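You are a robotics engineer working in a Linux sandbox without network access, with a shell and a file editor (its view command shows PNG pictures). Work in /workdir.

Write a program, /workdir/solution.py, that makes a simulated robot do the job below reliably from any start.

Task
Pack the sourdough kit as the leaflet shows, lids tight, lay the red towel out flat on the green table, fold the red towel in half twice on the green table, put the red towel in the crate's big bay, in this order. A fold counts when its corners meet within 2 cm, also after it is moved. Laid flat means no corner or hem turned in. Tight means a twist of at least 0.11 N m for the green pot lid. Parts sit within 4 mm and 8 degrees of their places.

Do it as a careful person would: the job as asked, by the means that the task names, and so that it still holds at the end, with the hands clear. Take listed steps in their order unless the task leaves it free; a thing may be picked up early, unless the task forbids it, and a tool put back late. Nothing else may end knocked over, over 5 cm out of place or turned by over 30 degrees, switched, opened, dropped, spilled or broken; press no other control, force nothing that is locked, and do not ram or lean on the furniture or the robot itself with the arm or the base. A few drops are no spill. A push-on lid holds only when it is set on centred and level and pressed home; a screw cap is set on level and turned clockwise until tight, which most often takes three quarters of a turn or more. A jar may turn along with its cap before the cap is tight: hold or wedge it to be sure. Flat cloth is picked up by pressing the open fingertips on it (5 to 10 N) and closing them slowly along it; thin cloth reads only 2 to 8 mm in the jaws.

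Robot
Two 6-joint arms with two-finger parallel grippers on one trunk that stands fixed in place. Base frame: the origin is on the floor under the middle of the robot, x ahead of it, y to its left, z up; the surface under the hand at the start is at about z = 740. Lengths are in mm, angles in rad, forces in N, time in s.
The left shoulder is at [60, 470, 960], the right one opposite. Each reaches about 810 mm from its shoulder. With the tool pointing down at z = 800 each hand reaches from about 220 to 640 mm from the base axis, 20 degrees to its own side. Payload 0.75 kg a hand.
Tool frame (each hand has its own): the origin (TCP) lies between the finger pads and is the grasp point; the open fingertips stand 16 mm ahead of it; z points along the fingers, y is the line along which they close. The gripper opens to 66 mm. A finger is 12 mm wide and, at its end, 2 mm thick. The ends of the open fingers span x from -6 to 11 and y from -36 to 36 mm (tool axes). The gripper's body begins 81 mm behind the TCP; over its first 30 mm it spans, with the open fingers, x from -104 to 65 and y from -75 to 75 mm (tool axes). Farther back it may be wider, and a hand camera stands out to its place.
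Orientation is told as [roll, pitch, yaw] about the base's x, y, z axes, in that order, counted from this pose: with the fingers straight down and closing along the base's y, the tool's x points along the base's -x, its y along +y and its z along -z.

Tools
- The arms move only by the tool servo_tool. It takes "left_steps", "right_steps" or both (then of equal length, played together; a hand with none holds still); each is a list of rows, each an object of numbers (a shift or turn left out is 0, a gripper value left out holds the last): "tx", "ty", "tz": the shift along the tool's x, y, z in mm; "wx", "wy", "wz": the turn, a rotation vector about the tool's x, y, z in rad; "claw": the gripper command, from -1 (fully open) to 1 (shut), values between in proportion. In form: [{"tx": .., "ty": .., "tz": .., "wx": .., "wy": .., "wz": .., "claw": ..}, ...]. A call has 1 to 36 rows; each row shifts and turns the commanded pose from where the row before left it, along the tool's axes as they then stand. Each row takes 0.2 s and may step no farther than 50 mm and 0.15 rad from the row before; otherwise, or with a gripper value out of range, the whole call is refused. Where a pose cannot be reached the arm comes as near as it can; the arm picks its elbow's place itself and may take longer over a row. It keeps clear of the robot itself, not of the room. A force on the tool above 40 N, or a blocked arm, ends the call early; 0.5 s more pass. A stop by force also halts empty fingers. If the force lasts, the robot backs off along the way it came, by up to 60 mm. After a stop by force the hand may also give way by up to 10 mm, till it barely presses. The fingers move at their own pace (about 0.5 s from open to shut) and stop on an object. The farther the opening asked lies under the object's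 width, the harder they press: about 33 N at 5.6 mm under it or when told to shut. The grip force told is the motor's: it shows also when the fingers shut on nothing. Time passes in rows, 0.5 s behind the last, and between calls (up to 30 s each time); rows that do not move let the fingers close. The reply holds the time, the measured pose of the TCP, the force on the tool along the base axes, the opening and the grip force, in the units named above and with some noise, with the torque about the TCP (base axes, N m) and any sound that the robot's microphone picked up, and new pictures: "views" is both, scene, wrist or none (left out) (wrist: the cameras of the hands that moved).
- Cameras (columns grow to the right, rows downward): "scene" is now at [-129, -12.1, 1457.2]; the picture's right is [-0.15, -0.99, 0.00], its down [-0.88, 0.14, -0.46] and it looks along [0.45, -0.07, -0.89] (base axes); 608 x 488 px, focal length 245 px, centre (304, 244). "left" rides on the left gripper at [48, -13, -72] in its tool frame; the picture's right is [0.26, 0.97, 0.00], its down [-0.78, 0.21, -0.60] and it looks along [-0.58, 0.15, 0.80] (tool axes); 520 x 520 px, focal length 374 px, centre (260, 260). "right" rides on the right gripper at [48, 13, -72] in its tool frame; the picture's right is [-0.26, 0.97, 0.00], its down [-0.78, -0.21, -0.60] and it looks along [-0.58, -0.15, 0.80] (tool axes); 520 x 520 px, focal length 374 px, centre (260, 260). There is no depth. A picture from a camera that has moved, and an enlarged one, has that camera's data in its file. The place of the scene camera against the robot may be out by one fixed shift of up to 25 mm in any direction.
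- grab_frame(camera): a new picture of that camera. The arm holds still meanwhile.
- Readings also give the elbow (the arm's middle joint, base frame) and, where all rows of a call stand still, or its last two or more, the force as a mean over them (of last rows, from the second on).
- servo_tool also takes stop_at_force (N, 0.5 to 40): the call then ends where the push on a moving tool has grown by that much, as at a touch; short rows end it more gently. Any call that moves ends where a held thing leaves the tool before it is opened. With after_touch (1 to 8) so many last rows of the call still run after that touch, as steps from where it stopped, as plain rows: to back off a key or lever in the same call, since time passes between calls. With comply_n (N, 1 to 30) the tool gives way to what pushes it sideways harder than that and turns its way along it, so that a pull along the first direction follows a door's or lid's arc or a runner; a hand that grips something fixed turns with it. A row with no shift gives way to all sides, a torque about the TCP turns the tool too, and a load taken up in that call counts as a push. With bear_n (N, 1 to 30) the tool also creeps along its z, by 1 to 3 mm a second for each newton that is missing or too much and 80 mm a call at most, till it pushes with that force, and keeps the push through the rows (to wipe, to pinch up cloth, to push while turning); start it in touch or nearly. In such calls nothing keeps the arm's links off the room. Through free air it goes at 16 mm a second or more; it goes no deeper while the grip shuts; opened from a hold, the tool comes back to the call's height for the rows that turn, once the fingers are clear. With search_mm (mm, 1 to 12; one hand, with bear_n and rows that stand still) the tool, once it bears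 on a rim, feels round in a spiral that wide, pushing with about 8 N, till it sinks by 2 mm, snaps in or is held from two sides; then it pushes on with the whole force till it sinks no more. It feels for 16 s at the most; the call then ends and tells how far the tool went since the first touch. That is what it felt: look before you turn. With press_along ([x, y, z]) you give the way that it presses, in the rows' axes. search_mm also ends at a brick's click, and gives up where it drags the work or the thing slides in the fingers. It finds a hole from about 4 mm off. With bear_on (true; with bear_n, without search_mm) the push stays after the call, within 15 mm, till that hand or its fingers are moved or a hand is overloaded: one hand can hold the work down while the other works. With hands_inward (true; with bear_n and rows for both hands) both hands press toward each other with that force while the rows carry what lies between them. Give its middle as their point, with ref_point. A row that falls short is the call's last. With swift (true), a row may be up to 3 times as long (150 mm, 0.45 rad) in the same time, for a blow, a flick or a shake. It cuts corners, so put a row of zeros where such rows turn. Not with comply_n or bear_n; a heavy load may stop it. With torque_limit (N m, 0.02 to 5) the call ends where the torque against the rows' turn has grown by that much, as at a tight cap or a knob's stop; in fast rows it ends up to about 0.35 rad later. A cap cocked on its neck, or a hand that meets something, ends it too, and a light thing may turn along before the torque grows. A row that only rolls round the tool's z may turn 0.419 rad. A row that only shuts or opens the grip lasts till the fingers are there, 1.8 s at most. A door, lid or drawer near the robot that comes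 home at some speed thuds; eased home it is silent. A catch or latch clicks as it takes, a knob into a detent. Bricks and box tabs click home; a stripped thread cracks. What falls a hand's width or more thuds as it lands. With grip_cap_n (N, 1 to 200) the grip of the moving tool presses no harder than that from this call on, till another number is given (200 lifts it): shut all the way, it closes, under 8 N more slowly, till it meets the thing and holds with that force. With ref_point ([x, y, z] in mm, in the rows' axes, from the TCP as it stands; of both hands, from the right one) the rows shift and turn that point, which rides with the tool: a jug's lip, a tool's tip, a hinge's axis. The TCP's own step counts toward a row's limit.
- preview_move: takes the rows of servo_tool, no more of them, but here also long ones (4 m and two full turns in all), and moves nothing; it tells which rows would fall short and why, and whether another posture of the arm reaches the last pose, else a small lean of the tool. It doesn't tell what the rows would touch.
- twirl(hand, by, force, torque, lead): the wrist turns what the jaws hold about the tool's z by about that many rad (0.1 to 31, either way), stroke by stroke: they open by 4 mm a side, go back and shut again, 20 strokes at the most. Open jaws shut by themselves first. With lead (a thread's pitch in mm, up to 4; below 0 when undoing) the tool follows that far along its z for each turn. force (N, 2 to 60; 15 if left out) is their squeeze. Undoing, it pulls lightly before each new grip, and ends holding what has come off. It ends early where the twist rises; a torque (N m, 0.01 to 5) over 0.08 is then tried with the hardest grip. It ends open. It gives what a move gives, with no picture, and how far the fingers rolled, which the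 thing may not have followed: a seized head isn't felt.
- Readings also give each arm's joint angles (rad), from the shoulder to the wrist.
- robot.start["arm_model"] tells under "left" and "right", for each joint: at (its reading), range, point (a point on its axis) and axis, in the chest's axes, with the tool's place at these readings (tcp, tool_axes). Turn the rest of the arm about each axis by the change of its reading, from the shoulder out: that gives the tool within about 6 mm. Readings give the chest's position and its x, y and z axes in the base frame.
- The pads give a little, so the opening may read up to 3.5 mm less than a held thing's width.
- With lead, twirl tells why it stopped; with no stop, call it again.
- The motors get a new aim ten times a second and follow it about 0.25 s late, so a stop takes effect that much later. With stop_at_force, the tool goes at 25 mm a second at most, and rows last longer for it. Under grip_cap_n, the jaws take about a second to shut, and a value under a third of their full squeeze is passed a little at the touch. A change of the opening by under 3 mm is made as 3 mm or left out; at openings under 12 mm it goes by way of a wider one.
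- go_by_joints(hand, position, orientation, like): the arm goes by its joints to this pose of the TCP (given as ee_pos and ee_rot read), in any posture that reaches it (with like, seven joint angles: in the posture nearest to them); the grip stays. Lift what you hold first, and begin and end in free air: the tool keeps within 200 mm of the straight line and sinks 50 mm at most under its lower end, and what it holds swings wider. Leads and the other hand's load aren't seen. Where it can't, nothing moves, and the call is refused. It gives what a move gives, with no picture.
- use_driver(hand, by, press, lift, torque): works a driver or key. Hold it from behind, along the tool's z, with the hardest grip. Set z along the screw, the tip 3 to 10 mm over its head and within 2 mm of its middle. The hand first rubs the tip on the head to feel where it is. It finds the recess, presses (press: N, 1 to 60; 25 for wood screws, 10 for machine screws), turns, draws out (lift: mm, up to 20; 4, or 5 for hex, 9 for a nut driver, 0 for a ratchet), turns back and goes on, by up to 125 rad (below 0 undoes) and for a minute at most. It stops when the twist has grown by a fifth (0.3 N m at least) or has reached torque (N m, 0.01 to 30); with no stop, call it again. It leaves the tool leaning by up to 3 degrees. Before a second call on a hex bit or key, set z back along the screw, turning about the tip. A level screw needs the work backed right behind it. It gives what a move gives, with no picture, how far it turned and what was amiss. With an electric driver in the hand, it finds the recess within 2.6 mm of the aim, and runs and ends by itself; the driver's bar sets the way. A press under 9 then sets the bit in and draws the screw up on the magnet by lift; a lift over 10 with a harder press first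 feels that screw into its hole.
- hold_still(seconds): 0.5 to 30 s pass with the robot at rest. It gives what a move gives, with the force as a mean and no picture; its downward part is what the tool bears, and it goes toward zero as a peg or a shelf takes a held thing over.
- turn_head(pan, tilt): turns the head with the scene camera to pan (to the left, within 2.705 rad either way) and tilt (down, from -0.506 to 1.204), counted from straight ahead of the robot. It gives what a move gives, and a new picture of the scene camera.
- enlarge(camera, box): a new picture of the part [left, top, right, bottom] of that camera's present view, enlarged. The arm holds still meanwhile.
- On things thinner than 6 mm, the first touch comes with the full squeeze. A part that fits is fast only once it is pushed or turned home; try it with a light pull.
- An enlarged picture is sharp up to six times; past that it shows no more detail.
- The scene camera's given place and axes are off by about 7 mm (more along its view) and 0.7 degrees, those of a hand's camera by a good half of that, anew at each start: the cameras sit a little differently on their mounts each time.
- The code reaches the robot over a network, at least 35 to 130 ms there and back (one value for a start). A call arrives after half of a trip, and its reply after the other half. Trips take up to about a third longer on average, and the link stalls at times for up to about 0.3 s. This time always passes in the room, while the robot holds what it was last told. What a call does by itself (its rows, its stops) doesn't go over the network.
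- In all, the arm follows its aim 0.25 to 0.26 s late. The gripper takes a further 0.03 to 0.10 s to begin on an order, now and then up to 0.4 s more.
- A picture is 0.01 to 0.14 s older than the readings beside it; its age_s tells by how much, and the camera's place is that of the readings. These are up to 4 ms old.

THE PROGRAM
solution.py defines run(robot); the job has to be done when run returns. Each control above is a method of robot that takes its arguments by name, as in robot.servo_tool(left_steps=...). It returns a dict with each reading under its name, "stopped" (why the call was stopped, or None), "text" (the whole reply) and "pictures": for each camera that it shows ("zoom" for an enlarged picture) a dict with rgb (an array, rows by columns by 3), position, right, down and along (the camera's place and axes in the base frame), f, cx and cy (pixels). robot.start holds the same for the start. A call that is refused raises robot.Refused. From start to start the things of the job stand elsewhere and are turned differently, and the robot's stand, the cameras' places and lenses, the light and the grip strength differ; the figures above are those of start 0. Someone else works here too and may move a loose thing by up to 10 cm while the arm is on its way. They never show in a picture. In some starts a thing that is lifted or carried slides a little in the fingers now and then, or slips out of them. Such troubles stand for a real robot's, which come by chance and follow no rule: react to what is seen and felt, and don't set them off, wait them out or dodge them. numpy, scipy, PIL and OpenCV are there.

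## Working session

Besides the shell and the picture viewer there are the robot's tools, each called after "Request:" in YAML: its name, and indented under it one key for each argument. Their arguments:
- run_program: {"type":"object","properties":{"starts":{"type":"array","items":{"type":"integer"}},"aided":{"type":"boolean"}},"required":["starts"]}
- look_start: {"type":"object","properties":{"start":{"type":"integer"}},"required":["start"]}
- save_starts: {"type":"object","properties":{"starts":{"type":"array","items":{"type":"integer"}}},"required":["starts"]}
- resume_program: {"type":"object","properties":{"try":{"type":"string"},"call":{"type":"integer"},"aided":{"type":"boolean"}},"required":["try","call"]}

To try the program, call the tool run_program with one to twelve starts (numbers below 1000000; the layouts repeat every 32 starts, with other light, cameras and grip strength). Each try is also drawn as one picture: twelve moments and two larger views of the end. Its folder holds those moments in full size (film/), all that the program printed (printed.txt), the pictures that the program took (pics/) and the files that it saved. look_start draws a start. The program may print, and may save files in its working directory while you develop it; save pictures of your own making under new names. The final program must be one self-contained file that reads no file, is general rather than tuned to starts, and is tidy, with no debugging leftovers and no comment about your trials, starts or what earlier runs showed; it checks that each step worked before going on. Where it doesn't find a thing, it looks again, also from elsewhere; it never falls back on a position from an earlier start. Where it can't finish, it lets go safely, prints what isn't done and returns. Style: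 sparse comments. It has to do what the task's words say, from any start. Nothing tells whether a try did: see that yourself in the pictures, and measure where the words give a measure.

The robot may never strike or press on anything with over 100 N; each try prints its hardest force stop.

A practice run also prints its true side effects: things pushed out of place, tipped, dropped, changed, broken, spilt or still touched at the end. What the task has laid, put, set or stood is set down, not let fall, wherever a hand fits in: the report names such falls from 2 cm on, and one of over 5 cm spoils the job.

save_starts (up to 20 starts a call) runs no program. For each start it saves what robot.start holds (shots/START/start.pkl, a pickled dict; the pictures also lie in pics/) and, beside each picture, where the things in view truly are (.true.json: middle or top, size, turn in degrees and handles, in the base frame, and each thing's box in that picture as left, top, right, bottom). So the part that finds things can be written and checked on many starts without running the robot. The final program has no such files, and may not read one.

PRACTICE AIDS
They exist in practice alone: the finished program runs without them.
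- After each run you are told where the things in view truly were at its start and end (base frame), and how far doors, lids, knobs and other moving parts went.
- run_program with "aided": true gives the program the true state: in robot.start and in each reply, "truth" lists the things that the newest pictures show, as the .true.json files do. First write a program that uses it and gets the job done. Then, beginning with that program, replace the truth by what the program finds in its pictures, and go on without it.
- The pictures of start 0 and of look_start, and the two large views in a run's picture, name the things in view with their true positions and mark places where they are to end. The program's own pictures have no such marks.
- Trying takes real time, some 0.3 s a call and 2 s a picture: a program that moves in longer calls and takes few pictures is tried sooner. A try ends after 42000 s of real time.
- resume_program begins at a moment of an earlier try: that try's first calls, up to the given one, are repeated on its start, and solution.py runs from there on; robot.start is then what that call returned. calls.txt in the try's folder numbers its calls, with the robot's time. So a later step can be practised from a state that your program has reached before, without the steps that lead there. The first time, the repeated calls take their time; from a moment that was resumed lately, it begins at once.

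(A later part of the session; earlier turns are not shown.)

```bash
cd /workdir && wc -l src/*.py && ls dev | head -100 && ls runs | tail -30
```

```text
    95 src/10_geom.py
   396 src/20_view.py
    40 src/30_kin.py
   273 src/40_rig.py
   319 src/50_scene.py
    88 src/55_plan.py
   505 src/60_kit.py
   115 src/70_towel.py
   510 src/75_fold.py
    50 src/90_run.py
  2391 total
70_towel_021.py
75_fold_026.py
an1.py
base0.py
cal_1.pkl
cal_11.pkl
col0.py
crate0.py
crate1.py
dbg.py
err0.pkl
err5.pkl
fin0.py
geo0.py
h1.py
h2.py
h3.py
h4.py
holds.pkl
ident.py
kin0.py
kmock.py
lib.py
mock.py
packed.pkl
plan_pic.py
replay.py
src_027
src_028
state.py
t1.py
t10.py
t11.py
t12.py
t13.py
t14.py
t15.py
t16.py
t17.py
t18.py
t19.py
t2.py
t20.py
t21.py
t22.py
t23.py
t24.py
t25.py
t26.py
t27.py
t28.py
t29.py
t3.py
t30.py
t31.py
t32.py
t33.py
t34.py
t35.py
t36.py
t37.py
t38.py
t4.py
t40.py
t41.py
t42.py
t43.py
t44.py
t45.py
t5.py
t50.py
t51.py
t52.py
t53.py
t54.py
t55.py
t56.py
t57.py
t6.py
t7.py
t8.py
t9.py
tl.py
tm.py
vis0.py
vv.py
x1.py
x10.py
x2.py
x3.py
x4.py
x5.py
x6.py
x7.py
x8.py
x9.py
021_start2
021_start22
021_start25
021_start3
021_start4
021_start5
021_start8
022_start1
023_start1
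024_start10
025_start10
026_start10
027_start10
028.py
028_start0
028_start1
028_start10
028_start11
028_start13
028_start14
028_start19
028_start20
028_start24
028_start25
028_start31
028_start5
029.py
029_start10
030.py
030_start10
```

```bash
cd /workdir && cat src/10_geom.py src/20_view.py
```

```text
"""Packs the sourdough kit, lays out and folds the red towel and puts it in the crate's bay."""
import collections
import contextlib
import itertools

import cv2
import numpy as np
from scipy import ndimage, stats
from scipy.spatial import cKDTree
from scipy.spatial.transform import Rotation

TABLE = 740.0
DEG = np.pi / 180
X, Y, Z = np.eye(3)
norm = np.linalg.norm


class Trouble(Exception):
    """A step did not work."""


# ---------------------------------------------------------------- geometry

def first(option):
    return option[0]


def spin(vector):
    return cv2.Rodrigues(np.asarray(vector, float))[0]


def pose(p=(0, 0, 0), R=np.eye(3)):
    T = np.eye(4)
    T[:3, :3], T[:3, 3] = R, p
    return T


def standing(xy, yaw=0.0, z=TABLE):
    return pose([xy[0], xy[1], z], spin(yaw * Z))


def inverse(T):
    return pose(-T[:3, :3].T @ T[:3, 3], T[:3, :3].T)


def carry(T, points):
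    return np.asarray(points, float) @ T[:3, :3].T + T[:3, 3]


def shifted(T, by):
    return pose(T[:3, 3] + by, T[:3, :3])


def nudged(T, twist):
    return pose(T[:3, 3] + twist[:3], spin(twist[3:]) @ T[:3, :3])


def gap(A, B):
    return np.r_[B[:3, 3] - A[:3, 3], Rotation.from_matrix(B[:3, :3] @ A[:3, :3].T).as_rotvec()]


def unit(v):
    v = np.asarray(v, float)
    return v / (norm(v, axis=-1, keepdims=True) + 1e-12)


def wrap(angle):
    return (angle + np.pi) % (2 * np.pi) - np.pi


def bearing(v):
    return np.arctan2(v[1], v[0])


def heading(angle):
    return np.array([np.cos(angle), np.sin(angle), 0.0])


def tilt(T):
    return np.arccos(np.clip(T[2, 2], -1, 1))


def settled(T, place):
    """The pose at that place, turned about its z as nearly like T as can be."""
    return place @ pose(R=spin(bearing(T[:3, 0] @ place[:3, :3]) * Z))


def spread(*sigmas):
    """Covariance of a twist from three deviations in mm and three in degrees."""
    return np.diag((np.array(sigmas, float) * [1, 1, 1, DEG, DEG, DEG] + 1e-5) ** 2)


def downward(yaw, lean=0.0):
    """Tool axes with the fingers pointing down, leaning toward the bearing yaw."""
    return spin(yaw * Z) @ spin((np.pi - lean) * Y)
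# ---------------------------------------------------------------- pictures

# Each tint is a stretch in the plane of log(R/G) and log(B/G), with a tolerance.
TINTS = {
    'table': ((-.22, -.13), (-.29, -.19), .10),
    'green': ((-.60, -.28), (-1.2, -.48), .19),
    'yellow': ((.17, -.72), (.32, -1.9), .20),
    'blue': ((-.36, .24), (-.8, .55), .20),
    'purple': ((.22, .22), (.65, .65), .16),
    'red': ((.66, -.13), (1.7, -.3), .24),
    'wood': ((.12, -.24), (.30, -.60), .11),
    'grey': ((.01, -.07), (-.01, .06), .10),
}


class View:
    """A picture and the pose T of its camera."""

    def __init__(self, rgb, T, f, centre):
        self.T, self.f, self.centre = T, f, np.asarray(centre) - 0.5
        self.rgb = cv2.GaussianBlur(np.asarray(rgb, np.float32), (0, 0), 0.8)
        self.size = np.array(self.rgb.shape[1::-1])
        self.clear = np.ones(self.rgb.shape[:2], np.float32)
        logs = np.log(self.rgb + 6)
        self.chroma = logs[..., ::2] - logs[..., 1:2]
        usual = np.float32([-.255, -.155])
        table = self.chroma[::4, ::4].reshape(-1, 2)
        table = table[norm(table - usual, axis=1) < .16]
        if len(table) > 200:
            self.chroma -= np.median(table, 0) - usual
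        self.maps = {}

    @property
    def eye(self):
        return self.T[:3, 3]

    def tint(self, name):
        if name not in self.maps:
            if name == 'white':
                self.maps[name] = self.tint('grey') * np.clip(self.rgb[..., 1] / 40 - 2, 0, 1)
            else:
                a, b, tolerance = map(np.float32, TINTS[name])
                along = np.clip((self.chroma - a) @ (b - a) / ((b - a) @ (b - a)), 0, 1)
                off = norm(self.chroma - a - along[..., None] * (b - a), axis=2)
                self.maps[name] = np.clip(2 - 1.5 * off / tolerance, 0, 1)
        return self.maps[name]

    def project(self, points):
        d = (np.asarray(points) - self.eye) @ self.T[:3, :3]
        return d[..., :2] / np.maximum(d[..., 2:], 1) * self.f + self.centre

    def onto(self, pixels, z):
        d = (np.asarray(pixels) - self.centre) / self.f @ self.T[:3, :2].T + self.T[:3, 2]
        return self.eye + d * (z - self.eye[2]) / d[..., 2:]

    def sees(self, points):
        return sample(self.clear, self.project(points)) > 0.99


def sample(image, pixels):
    grid = np.asarray(pixels, np.float32)
    if not grid.size:
        return np.zeros(grid.shape[:-1] + image.shape[2:])
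    values = cv2.remap(image, grid.reshape(-1, grid.shape[-2], 2), None, cv2.INTER_LINEAR)
    return values.reshape(grid.shape[:-1] + image.shape[2:])


def camera_pose(picture):
    axes = np.array([picture['right'], picture['down'], picture['along']], float).T
    return pose(picture['position'], Rotation.from_matrix(axes).as_matrix())


def blobs(mask, least):
    """The connected patches of a mask, largest first."""
    count, labels, stats, _ = cv2.connectedComponentsWithStats(np.uint8(mask))
    order = sorted(range(1, count), key=lambda k: -stats[k, 4])
    return [labels == k for k in order if stats[k, 4] >= least]


# ---------------------------------------------------------------- shapes

def drum(radius, low, high):
    return np.array([-radius, -radius, low]), np.array([radius, radius, high]), True


def block(low, high):
    return np.array(low, float), np.array(high, float), False


def line(a, b, out, step):
    """Edge samples: each a point, the edge's direction and the way out of the coloured side."""
    a, b = np.array(a, float), np.array(b, float)
    count = int(np.clip(norm(b - a) / step, 1, 120))
    points = a + (np.arange(count)[:, None] + 0.5) / count * (b - a)
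    return np.stack(np.broadcast_arrays(points, unit(b - a), out), 1)


def ring(centre, radius, step, outward=1.0, rise=0.0):
    angles = np.linspace(0, 2 * np.pi, int(2 * np.pi * radius / step) + 6, endpoint=False)
    radial = np.c_[np.cos(angles), np.sin(angles), 0 * angles]
    return np.stack([centre + radius * radial, np.cross(Z, radial), outward * radial + rise * Z], 1)


def drum_outline(low, high, eye, step):
    radius, edges = high[0], []
    for z, side in ((low[2], -1), (high[2], 1)):
        rim = ring(z * Z, radius, step, 0.7, 0.7 * side)
        wall_shows = rim[:, 0, :2] @ eye[:2] > radius ** 2
        edges.append(rim[wall_shows != (side * (eye[2] - z) > 0)])
    if norm(eye[:2]) > radius:
        for side in (-1, 1):
            out = heading(bearing(eye) + side * np.arccos(radius / norm(eye[:2])))
            edges.append(line(radius * out + low[2] * Z, radius * out + high[2] * Z, out, step))
    return edges


def block_outline(low, high, eye, step):
    faces = [(k, side, bound[k]) for k in range(3) for side, bound in ((-1, low), (1, high))]
    edges = []
    for i, si, ci in faces:
        for j, sj, cj in faces:
            if i != j and si * (eye[i] - ci) > 0 >= sj * (eye[j] - cj):
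                a, b, out = low.copy(), high.copy(), np.zeros(3)
                a[[i, j]] = b[[i, j]] = ci, cj
                out[[i, j]] = 0.7 * si, 0.7 * sj
                edges.append(line(a, b, out, step))
    return edges


class Thing:
    """A rigid thing made of drums and blocks; T is the pose of the middle of its foot."""

    def __init__(self, name, tint, solids, rims=(), seat=None):
        self.name, self.tint, self.solids, self.rims, self.seat = name, tint, solids, rims, seat
        self.is_round = solids[0][2]
        self.radius = max(high[0] for _, high, _ in solids)
        self.width = 2 * max(high[1] for _, high, _ in solids)
        self.height = max([high[2] for _, high, _ in solids] + [centre[2] for centre, _ in rims])
        self.turns = 24 if self.is_round else 2
        self.T, self.was_held = None, False

    @property
    def foot(self):
        return self.T[:3, 3]

    @property
    def middle(self):
        return carry(self.T, self.height / 2 * Z)

    @property
    def top(self):
        return max(carry(self.T, corners)[:, 2].max() for corners in self.corners())

    def girth(self, hold):
        """Its width between the fingers when hold is its pose in the tool frame."""
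        return self.height if abs(hold[1, 2]) > 0.7 else self.width

    def posed(self, middle, yaw, fallen):
        return pose(middle, spin(yaw * Z) @ spin(np.pi / 2 * fallen * X)) @ pose(-self.height / 2 * Z)

    def corners(self):
        """For each solid, points that span it, in the thing's own frame."""
        for low, high, is_round in self.solids:
            plan = (ring(0 * Z, high[0], 12)[:, 0, :2] if is_round else
                    [(x, y) for x in np.linspace(low[0], high[0], 5) for y in (low[1], high[1])])
            yield np.array([[x, y, z] for x, y in plan for z in (low[2], high[2])])

    def cast(self, eye, points):
        """Where the rays from the eye first meet the thing; 1 is at the points."""
        back = inverse(self.T)
        o = carry(back, eye)
        d = carry(back, points) - o + 1e-9
        nearest = np.full(len(d), np.inf)
        for low, high, is_round in self.solids:
            a, b = (low - o) / d, (high - o) / d
            near, far = np.minimum(a, b).max(1), np.maximum(a, b).min(1)
            if is_round:
                A, B = (d[:, :2] ** 2).sum(1), d[:, :2] @ o[:2]
                root = np.sqrt(np.maximum(B * B - A * (o[:2] @ o[:2] - high[0] ** 2), 0))
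                near, far = np.maximum(near, (-B - root) / A), np.minimum(far, (root - B) / A)
            nearest = np.where((0 < near) & (near < far), np.minimum(nearest, near), nearest)
        return nearest

    def contour(self, eye, step):
        return np.vstack([edge for low, high, is_round in self.solids
                          for edge in (drum_outline if is_round else block_outline)(low, high, eye, step)])

    def markings(self, step):
        return [ring(np.array(centre, float), radius, step, -1.0) for centre, radius in self.rims]

    def outline(self, view):
        step = 4 * norm(view.eye - self.middle) / view.f
        contour = self.contour(carry(inverse(self.T), view.eye), step)
        edges = np.vstack([contour] + self.markings(step)) @ self.T[:3, :3].T
        edges[:, 0] += self.foot
        meets = self.cast(view.eye, edges[:, 0] + 0.8 * edges[:, 2])
        return edges[np.where(np.arange(len(edges)) < len(contour), np.isinf(meets), meets > 0.999)]


class Crate(Thing):
    DECK, FLOOR = 23.0, 5.0
    HOLES = ((-78, -161, 27.3), (0, -161, 24.85), (78, -161, 22.4), (78, -95, 19.9), (-82, -95, 20.4))
    SLOT = np.array([0, -93.0, 0])
    BAY = np.array([0, 62.0, FLOOR])

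    def __init__(self):
        solids = [block((-126, -195, 0), (126, -65, self.DECK)), block((-126, 190, 0), (126, 195, 36)),
                  block((-126, -65, 0), (-121, 195, 36)), block((121, -65, 0), (126, 195, 36))]
        super().__init__('crate', 'wood', solids, [((x, y, self.DECK), r) for x, y, r in self.HOLES])

    def contour(self, eye, step):
        edges = super().contour(eye, step)
        inside = (np.abs(edges[:, 0, :2]) < (125, 194)).all(1)
        edges[inside, 0, 2] = np.maximum(edges[inside, 0, 2], self.FLOOR)
        return edges

    def markings(self, step):
        slot = self.SLOT + self.DECK * Z
        sides = [line(slot + side * across - along, slot + side * across + along, -side * unit(across), step)
                 for across, along in ((3.05 * Y, 40 * X), (41.3 * X, 2 * Y)) for side in (-1, 1)]
        return super().markings(step) + sides


class Table(Thing):
    def __init__(self):
        super().__init__('table', 'table', [block((-350, -600, -25), (350, 600, 0))])

    def contour(self, eye, step):
        edges = super().contour(eye, step)
        return edges[edges[:, 0, 2] > -0.1]


class Fingers(Thing):
    """The two wedges of a gripper, in its tool frame."""

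    def __init__(self, opening):
        super().__init__('fingers', 'grey', [drum(1, 0, 1)])
        self.opening, self.T = opening, pose()

    def hulls(self, view, length):
        for side in (-1, 1):
            corners = np.array([[x, side * (self.opening / 2 + y), 15.7 - d] for d in (0, length)
                                for x in (8.4 + .196 * d, -1.6 - .353 * d) for y in (.095 * d, 1.65 + .445 * d)])
            yield corners[cv2.convexHull(np.float32(view.project(corners)), returnPoints=False)[:, 0]]

    def outline(self, view):
        edges = np.vstack([line(a, b, unit(np.cross(b - a, a - view.eye)), 0.8)
                           for hull in self.hulls(view, 30) for a, b in zip(hull, np.roll(hull, -1, 0))])
        return edges[edges[:, 0, 2] > -6]

    def mask(self, view):
        for hull in self.hulls(view, 75):
            corners = np.int32(view.project(hull))
            cv2.fillConvexPoly(view.clear, corners, 0.0)
            cv2.polylines(view.clear, [corners], True, 0.0, 5)


# ---------------------------------------------------------------- fitting shapes to pictures

def trace(view, thing, others=()):
    """The thing's visible edge points, their pixels and their outward normals in the picture."""
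    edges = thing.outline(view)
    edges = edges[view.sees(edges[:, 0])]
    for other in others:
        if other is not thing:
            behind = np.inf if other.tint == thing.tint else 1.0
            edges = edges[(other.cast(view.eye, edges[:, 0] + 1.5 * edges[:, 2] + 1.5 * Z) >= behind)
                          & (other.cast(view.eye, edges[:, 0] - edges[:, 2] + 1.5 * Z) >= 1.0)]
    pixels = view.project(edges[:, 0])
    normals = unit(view.project(edges[:, 0] + edges[:, 1]) - pixels)[:, ::-1] * (1, -1)
    outward = ((view.project(edges[:, 0] + edges[:, 2]) - pixels) * normals).sum(1)
    return edges[:, 0], pixels, normals * np.sign(outward)[:, None]


def probe(view, tint, pixels, normals, reach, any_edge=False):
    """How far out along each normal the picture's edge lies, and how distinct it is (0 to 1)."""
    steps = np.arange(-reach - 3.5, reach + 3.6, 0.5)
    grid = pixels[:, None] + steps[:, None] * normals[:, None]
    beside = normals[:, None, ::-1] * (1.2, -1.2)
    rgb = (sample(view.rgb, grid + beside) + sample(view.rgb, grid - beside)) / 2
    member, clear = sample(view.tint(tint), grid), sample(view.clear, grid) > 0.99
    change = (rgb[:, 4:-8] - rgb[:, 8:-4]) / (rgb.mean((1, 2), keepdims=True) + 20)
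    contrast = norm(change, axis=2)
    fitting = np.maximum(member[:, :-12] - member[:, 12:], 0)
    if tint in ('wood', 'white'):
        fitting = np.maximum(fitting, member[:, :-12] * np.minimum(change[..., 0] * 8, 1))
    if any_edge:
        fitting = np.maximum(fitting, np.minimum(5 * contrast, 0.7))
    fitting *= clear[:, :-12] & clear[:, 12:]
    before, middle, after = contrast[:, :-2], contrast[:, 1:-1], contrast[:, 2:]
    fitting = fitting[:, 1:-1] * (middle >= np.maximum(before, after))
    offsets = steps[7:-7] + (after - before) / np.maximum(8 * middle - 4 * before - 4 * after, 1e-3)
    best = np.arange(len(pixels)), (middle * fitting * np.exp(-0.5 * (steps[7:-7] / reach) ** 2)).argmax(1)
    return np.clip(offsets[best], -reach, reach), fitting[best]


def match(view, traces, reach, width=3):
    """The shift of the traced outlines, within reach pixels, that best agrees with the tints."""
    span = np.arange(-(reach // width), reach // width + 1) * width
    shifts = np.stack(np.meshgrid(span, span), -1).reshape(-1, 1, 2)
    score, count = np.zeros(len(shifts)), 8
    for tint, (_, pixels, normals) in traces:
        if len(pixels):
            some = slice(None, None, 1 + len(pixels) // 120)
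            at, out = pixels[some] + shifts, width * normals[some]
            inside, outside = sample(view.tint(tint), at - out), sample(view.tint(tint), at + out)
            if tint == 'wood':
                darker = sample(view.rgb, at + out)[..., 0] / (sample(view.rgb, at - out)[..., 0] + 1)
                outside = outside * np.clip(5 * darker - 3.7, 0, 1)
            score += (inside * (1 - outside) * sample(view.clear, at + out)).sum(1)
            count += at.shape[1]
    best = score.argmax()
    return score[best] / count, shifts[best, 0]


def overlap(view, thing, others):
    """How well the thing's coloured faces cover the patch of its tint (0 to 1)."""
    steps = np.linspace(-0.72, 0.72, 40) * max(thing.height, thing.width)
    points = thing.middle + np.array(list(itertools.product(steps, steps))) @ view.T[:3, :2].T
    for other in others:
        if other is not thing:
            points = points[other.cast(view.eye, points) >= (np.inf if other.tint == thing.tint else 1.0)]
    points = points[view.sees(points)]
    depths = np.minimum(thing.cast(view.eye, points), 2)
    hits = carry(inverse(thing.T), view.eye + depths[:, None] * (points - view.eye))
    expected = depths < 2
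    for centre, radius in thing.rims:
        expected &= norm(hits - centre, axis=1) > radius + 1
    seen = sample(view.tint(thing.tint), view.project(points)) > 0.5
    return (expected & seen).sum() / ((expected | seen).sum() + 10)


def slide(view, thing, poses, shifts):
    """Leaves the thing at the pose and shift whose outline lies best on the picture's edges."""
    soft = cv2.GaussianBlur(np.log(view.rgb + 15), (0, 0), 2.5)
    slopes = [cv2.Sobel(soft, cv2.CV_32F, 1 - k, k) * view.clear[..., None] for k in (0, 1)]
    options = []
    for thing.T in poses:
        points, _, normals = (values[::3] for values in trace(view, thing))
        if len(points) > 8:
            pixels = view.project(points + shifts[:, None])
            across = norm(sum(sample(slopes[k], pixels) * normals[:, k, None] for k in (0, 1)), axis=2)
            scores = np.tanh(across / 0.5).mean(1) - 0.003 * norm(shifts, axis=1)
            options.append((scores.max(), shifted(thing.T, shifts[scores.argmax()])))
    thing.T = max(options, key=first, default=(0, thing.T))[1]


def aim(view, things, others, reach, rolls=(0,)):
    """Turns the camera so that the outlines of the things roughly cover them."""
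    start, options = view.T, []
    for roll in rolls:
        view.T = start @ pose(R=spin(roll * DEG * Z))
        score, shift = match(view, [(thing.tint, trace(view, thing, others)) for thing in things], reach, 4)
        options.append((score, view.T @ pose(R=spin(np.array([shift[1], -shift[0], 0]) * 0.85 / view.f))))
    view.T = max(options, key=first)[1]


def align(view, loose, others=(), camera=spread(0, 0, 0, 0, 0, 0), reaches=(6, 4, 2.5, 2), start=None, any_edge=False):
    """Moves the camera and the loose things ({thing: covariance}) till their edges meet the picture's.

    Returns the share of each thing's outline that was found, and the camera's new covariance."""
    bodies = [view] + list(loose)
    origins = [view.T if start is None else start] + [thing.T for thing in loose]
    prior = np.zeros((6 * len(bodies),) * 2)
    for k, covariance in enumerate([camera] + list(loose.values())):
        prior[6 * k:6 * k + 6, 6 * k:6 * k + 6] = np.linalg.inv(covariance)
    found, normal = dict.fromkeys(loose, 0.0), prior
    for reach in reaches:
        slopes, offsets, strengths = [], [], []
        for k, thing in enumerate(loose, 1):
            points, pixels, normals = trace(view, thing, others)
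            if len(points) < 4:
                continue
            offset, strength = probe(view, thing.tint, pixels, normals, reach, any_edge)
            found[thing] = ((strength > 0.3) & (np.abs(offset) < 1.5)).sum() / (len(points) + 8)
            depth = (points - view.eye) @ view.T[:3, 2]
            pull = np.c_[view.f * normals, -((pixels - view.centre) * normals).sum(1)] / depth[:, None]
            pull = pull @ view.T[:3, :3].T
            slope = np.zeros((len(points), len(prior)))
            slope[:, :6] = -np.c_[pull, np.cross(points - view.eye, pull)]
            slope[:, 6 * k:6 * k + 6] = np.c_[pull, np.cross(points - thing.foot, pull)]
            slopes.append(slope)
            offsets.append(offset)
            strengths.append(strength * (strength > 0.2))
        if not slopes:
            break
        slope, offset, strength = np.vstack(slopes), np.concatenate(offsets), np.concatenate(strengths)
        gone = np.concatenate([gap(origin, body.T) for origin, body in zip(origins, bodies)])
        step = np.zeros(len(prior))
        for scale in (1, 0.5, 0.35, 0.3):
            weight = strength / (1 + ((offset - slope @ step) / (scale * reach)) ** 2) ** 2
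            normal = slope.T @ (weight[:, None] * slope) + prior
            step = np.linalg.solve(normal, slope.T @ (weight * offset) - prior @ gone)
        for body, twist in zip(bodies, step.reshape(-1, 6)):
            body.T = nudged(body.T, twist)
    return found, np.linalg.inv(normal)[:6, :6]
```

```bash
cd /workdir && cat src/30_kin.py src/40_rig.py
```

```text
# ---------------------------------------------------------------- arm geometry

UPPER = np.array([59.4, 0, 300.0])
LINKS = (0 * Z, UPPER, 300 * Z, 0 * Z, 199.7 * Z, 0 * Z)
AXES = (Z, Y, Y, Z, Y, Z)
REACH = 602.0


def forward(shoulder, q):
    """The tool pose and its Jacobian."""
    p, R, joints = shoulder, np.eye(3), []
    for axis, link, angle in zip(AXES, LINKS, q):
        joints.append((p, R @ axis))
        R = R @ spin(axis * angle)
        p = p + R @ link
    return pose(p, R), np.array([np.r_[np.cross(axis, p - at), axis] for at, axis in joints]).T


def wrist(T):
    return carry(T, -LINKS[4])


def backward(shoulder, T):
    w = wrist(T) - shoulder
    a, b = norm(UPPER), norm(LINKS[2])
    d = min(norm(w), a + b - 0.01)
    rise = np.arccos((a * a + d * d - b * b) / (2 * a * d))
    bend = np.arccos((d * d - a * a - b * b) / (2 * a * b))
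    crook = np.arctan2(UPPER[0], UPPER[2])
    q = [bearing(w), np.arctan2(norm(w[:2]), w[2]) - rise - crook, bend + crook]
    R = (spin(q[0] * Z) @ spin((q[1] + q[2]) * Y)).T @ T[:3, :3]
    return np.array(q + [bearing(R[:, 2]), np.arccos(np.clip(R[2, 2], -1, 1)), np.arctan2(R[2, 1], -R[2, 0])])


def weight_moments(q):
    """Roughly what each joint bears of the arm's weight, in N m."""
    T, J = forward(0 * Z, q)
    hand = J[2] + np.cross(J[3:].T, -110 * T[:3, 2])[:, 2]
    upper, fore = (spin(q[1] * Y) @ UPPER)[0], 300 * np.sin(q[1] + q[2])
    return (-7 * hand + [0, 12 * upper + 4 * fore, 4 * fore, 0, 0, 0]) / 1000
# ---------------------------------------------------------------- the robot

OPEN = 66.0
TIP = np.array([3.4, 0, 15.7])
PAD = np.array([2.6, 0, 11.7])
FIXED = spread(0, 0, 0, 0, 0, 0)
STIFFNESS = np.array([345, 345, 345, 200, 200, 200]) * 1000.0
ROW_KEYS = ('tx', 'ty', 'tz', 'wx', 'wy', 'wz')


class Arm:
    """One arm. Poses are true ones: the errors of its readings are learnt from its camera."""

    def __init__(self, rig, side):
        self.rig, self.side = rig, side
        self.shoulder = np.array(rig.reply['arm_model'][side]['point'][1]) + np.round(rig.reply['chest position'])
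        self.sign = np.sign(self.shoulder[1])
        self.errors = np.zeros(18)  # joint zeros, twist of the base, twist of the tool
        self.doubt = np.diag(np.r_[(DEG * np.array([1, .3, .4, 2.5, 2, 2.5])) ** 2,
                                   np.diag(spread(15, 15, 2, .15, .15, .1)), np.diag(spread(.8, .7, .5, .25, .3, .1))])
        self.mount = inverse(self.reading) @ camera_pose(rig.reply['pictures'][side])
        self.slack = np.zeros(6)
        self.command = pose(self.compensated(self.angles)[:3, 3], downward(0))
        self.bias = np.zeros(6)
        self.aim = self.load = self.hold = None

    @property
    def reading(self):
        R = Rotation.from_euler('xyz', self.rig.reply[self.side + '_ee_rot']).as_matrix()
        return pose(self.rig.reply[self.side + '_ee_pos'], R @ downward(0))

    @property
    def angles(self):
        return backward(self.shoulder, self.reading)

    @property
    def width(self):
        return self.rig.reply[self.side + '_grip_width']

    @property
    def tool(self):
        return self.true(self.angles, self.errors)

    @property
    def tip(self):
        return carry(self.tool, TIP)

    def frames(self, errors):
        return nudged(pose(self.shoulder), errors[6:12]), nudged(pose(), errors[12:])

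    def true(self, q, errors):
        base, tool = self.frames(errors)
        return base @ forward(0 * Z, q + errors[:6])[0] @ tool

    def joints(self, T):
        base, tool = self.frames(self.errors)
        return backward(0 * Z, inverse(base) @ T @ inverse(tool)) - self.errors[:6]

    def strain(self, T):
        """0 where the arm reaches the pose with ease, 1 at its limits."""
        w = wrist(T) - self.shoulder - self.errors[6:9]
        if norm(w) > REACH:
            return (norm(w) - REACH) / 40 + 1
        q = self.joints(T)
        return max(0, (norm(w) - REACH) / 40 + 1, (220 - norm(w[:2])) / 70, (0.55 - q[4]) / 0.33, (q[4] - 1.9) / 0.25,
                   (abs(q[5]) - 2.5) / 0.45, (abs(q[3]) - 2.4) / 0.5, (q[1] - 1.1) / 0.11)

    def radial(self, point):
        return bearing(point[:2] - self.shoulder[:2])

    def compensated(self, q):
        """The command under which the joints come to rest at q, given their sag and friction."""
        load = weight_moments(q)
        friction = np.array([4.0, 3.6 + 1.15 * abs(load[1]), 7.0, 2.2, 1.8, 5.0])
        return forward(self.shoulder, q + (friction * self.slack - 2.9 * load) / 1000)[0]

    def path(self, goal, speed=210.0, start=None, least=1):
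        start = self.tool if start is None else start
        qa, qb = self.joints(start), self.joints(goal)
        a, b = start[:3, 3], goal[:3, 3]
        halfway = self.true((qa + qb) / 2, self.errors)
        turn = norm(gap(start, halfway)[3:]) + norm(gap(halfway, goal)[3:])
        count = int(np.ceil(max(norm(b - a) / (0.2 * speed), turn / 0.11, np.abs(qb - qa).max() / 0.2, least)))
        strides = np.ones(count) if count < 2 else np.r_[0.5, np.ones(count - 1), 0.6, 0.2]
        return [pose(a + s * (b - a), self.true(qa + s * (qb - qa), self.errors)[:3, :3])
                for s in np.cumsum(strides) / strides.sum()]

    def row(self, command):
        step = gap(pose(), inverse(self.command) @ command)
        step /= max(1, norm(step[:3]) / 49.5, norm(step[3:]) / 0.149)
        self.command = self.command @ nudged(pose(), step)
        return dict(zip(ROW_KEYS, map(float, step)))

    def rows(self, path):
        rows, last = [], self.angles
        for T in path:
            q = self.joints(T)
            self.slack = np.clip(self.slack + (q - last) / 0.004, -1, 1)
            rows.append(self.row(nudged(self.compensated(q), self.bias)))
            last = q
        return rows

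    def resync(self):
        self.command, self.bias = self.reading, np.zeros(6)

    def go(self, *goals, **options):
        return self.rig.go(*[{self: goal} for goal in goals], **options)

    def miss(self, goal, point=TIP):
        return carry(self.tool, point) - carry(goal, point)

    def nudge(self, by, point=TIP):
        """A small shift of a point of the tool. The wrist, whose joints stick least, makes most of it."""
        centre = wrist(self.command)
        lever = carry(self.command, point) - centre
        turn = 0.7 * np.cross(lever, by * (1, 1, 0)) / (lever @ lever)
        command = pose(centre + by - np.cross(turn, lever), spin(turn) @ self.command[:3, :3]) @ pose(LINKS[4])
        self.act([self.row(command)])

    def lower(self, goal, point=TIP, stride=3.0, push=6.0, gate=None):
        """Sinks to the goal in short steered steps, or till the command is ahead by push; returns the height left.

        Down to the height gate it sinks slowly unless it is well centred."""
        lag, miss = 0.0, self.miss(goal, point)
        for _ in range(40):
            if miss[2] < 0.7 or lag > push:
                break
            down = min(stride, miss[2] + 0.5)
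            if gate is not None and gate + 1 < miss[2] < gate + 7 and norm(miss[:2]) > 1.0:
                down = 1.2
            self.nudge(np.r_[-0.6 * np.clip(miss[:2], -4, 4), -down], point)
            height, miss = miss[2], self.miss(goal, point)
            lag = max(0.85 * lag + down - (height - miss[2]), 0)
            log('     lower', miss, '%.1f' % lag)  #DBG
        return miss[2]

    def pressing(self, force, start):
        """The command, past the pose start, under which the joints push straight down."""
        q = self.joints(start)
        return self.true(q - force * forward(0 * Z, q)[1][2] / STIFFNESS, self.errors)

    def press(self, force, start):
        return self.rig.follow({self: self.path(self.pressing(force, start), 80, self.aim)}, touching=True)

    def roll(self, angle, step=0.14, **options):
        """Turns the last joint alone."""
        count = int(np.ceil(abs(angle) / step))
        self.command = self.command @ pose(R=spin(angle * Z))
        return self.act([{'wz': float(angle / count)}] * count, **options)

    def grip(self, opening, steps=1, **options):
        claws = 1 - 2 * np.linspace(self.width, opening, steps + 1)[1:] / OPEN
        return self.act([{'claw': float(np.clip(claw, -1, 1))} for claw in claws], **options)

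    def check_load(self):
        if self.load and self.width < max(self.load.girth(self.hold) - 12, 0.8):
            part, self.load = self.load, None
            part.T = None
            raise Trouble(f'the {part.name} slipped out of the fingers')

    def act(self, rows, **options):
        reply = self.rig.call('servo_tool', **{self.side + '_steps': rows}, **options)
        if 'bear_n' in options or reply['stopped']:
            self.resync()
        return reply

    def picture(self):
        """What the hand's camera sees, placed in the tool frame."""
        shot = self.rig.call('grab_frame', camera=self.side)['pictures'][self.side]
        return View(shot['rgb'], self.mount, shot['f'], (shot['cx'], shot['cy']))

    def find_mount(self, views):
        """Places the camera by the outline of the open fingers, against the brightest of all the backgrounds."""
        view = View(np.max([view.rgb for view in views], 0), self.mount, views[0].f, views[0].centre + 0.5)
        fingers = Fingers(self.width)
        slide(view, fingers, [pose()], np.array(list(itertools.product(range(-12, 13), repeat=3))))
        view.T, fingers.T = inverse(fingers.T) @ view.T, pose()
        align(view, {fingers: FIXED}, (), spread(5, 4, 5, .3, .3, .3), (4, 3, 2, 2), self.mount, any_edge=True)
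        log('  mount', self.side, '%.2f' % align(view, {fingers: FIXED}, reaches=(2,), any_edge=True)[0][fingers], tw(gap(self.mount, view.T)))  #DBG
        self.mount = view.T

    def correct_roll(self, angle):
        """The fingers are rolled by that much more about the tool's x than was thought; the camera is not."""
        self.errors[15] += angle
        self.mount = pose(R=spin(-angle * X)) @ self.mount

    def camera_model(self):
        """The camera's pose, and how it changes with the errors."""
        q = self.angles
        T = self.true(q, self.errors) @ self.mount
        return T, np.array([gap(T, self.true(q, self.errors + 1e-5 * e) @ self.mount) for e in np.eye(18)]).T * 1e5


class Rig:
    """The robot: both arms and the scene camera."""

    def __init__(self, robot):
        self.robot, self.reply = robot, robot.start
        self.left, self.right = Arm(self, 'left'), Arm(self, 'right')
        self.arms = self.left, self.right
        self.head, self.sounds = None, ''

    def call(self, name, **arguments):
        try:
            reply = getattr(self.robot, name)(**arguments)
        except self.robot.Refused as refusal:
            for arm in self.arms:
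                arm.resync()
            raise Trouble(f'a call was refused: {refusal}') from None
        record(name, arguments, reply)  #DBG
        self.sounds += str(reply.get('heard', ''))
        if 'left_ee_pos' in reply:
            self.reply = reply
        return reply

    def play(self, rows, **options):
        """Plays the arms' rows together; tells whether they ran to their end."""
        reply = self.call('servo_tool', **{arm.side + '_steps': rows[arm] for arm in rows}, **options)
        if reply['stopped'] or any('out of reach' in key for key in reply):
            for arm in rows:
                arm.resync()
            return False
        return True

    def follow(self, paths, rest=0, touching=False, **options):
        count = max(map(len, paths.values())) + rest
        for arm, path in paths.items():
            arm.aim = path[-1]
        rows = {arm: arm.rows(path + path[-1:] * (count - len(path))) for arm, path in paths.items()}
        if not all(self.play({arm: rows[arm][at:at + 36] for arm in paths}, **options) for at in range(0, count, 36)):
            return False
        if not touching:
            for arm in paths:
                arm.bias = gap(arm.compensated(arm.angles), arm.command)
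        return True

    def go(self, *legs, speed=210.0, **options):
        """Moves the arms in step through the legs, each of which gives a pose for every arm that moves."""
        paths = {arm: [arm.tool] for arm in legs[0]}
        for leg in legs:
            count = max(len(arm.path(goal, speed, paths[arm][-1])) for arm, goal in leg.items())
            for arm, goal in leg.items():
                paths[arm] += arm.path(goal, speed, paths[arm][-1], max(count - 2, 1))
        return self.follow({arm: path[1:] for arm, path in paths.items()}, **options)

    def park(self, arms=None):
        paths = {}
        for arm in arms or self.arms:
            goal = pose([290, arm.sign * 620, 1000], downward(0))
            if norm(gap(arm.tool, goal)[:3]) > 40:
                raised = shifted(arm.tool, max(900 - arm.tool[2, 3], 0) * Z)
                paths[arm] = arm.path(raised) + arm.path(goal, start=raised)
        if paths:
            self.follow(paths)

    def face(self, pan, tilt):
        self.call('turn_head', pan=pan, tilt=tilt)
        self.call('hold_still', seconds=0.5)
        shot = self.call('grab_frame', camera='scene')['pictures']['scene']
        self.head = View(shot['rgb'], camera_pose(shot), shot['f'], (shot['cx'], shot['cy']))

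    def overview(self, points, f):
        """An enlarged scene picture of focal length f, tiled so as to cover the points."""
        size = self.head.size
        pixels = np.clip(self.head.project(points), 0, size)
        tile = size * self.head.f / f
        counts = np.minimum(np.ceil(np.ptp(pixels, axis=0) / tile - 0.02), size // tile).astype(int)
        corner = np.clip((pixels.min(0) + pixels.max(0) - counts * tile) / 2, 0, size - counts * tile)
        shots = [[self.call('enlarge', camera='scene', box=np.r_[corner + tile * (i, j), corner + tile * (i + 1, j + 1)]
                            .tolist())['pictures']['zoom'] for i in range(counts[0])] for j in range(counts[1])]
        shot = shots[0][0]
        return View(np.vstack([np.hstack([shot['rgb'] for shot in row]) for row in shots]),
                    self.head.T, shot['f'], (shot['cx'], shot['cy']))
```

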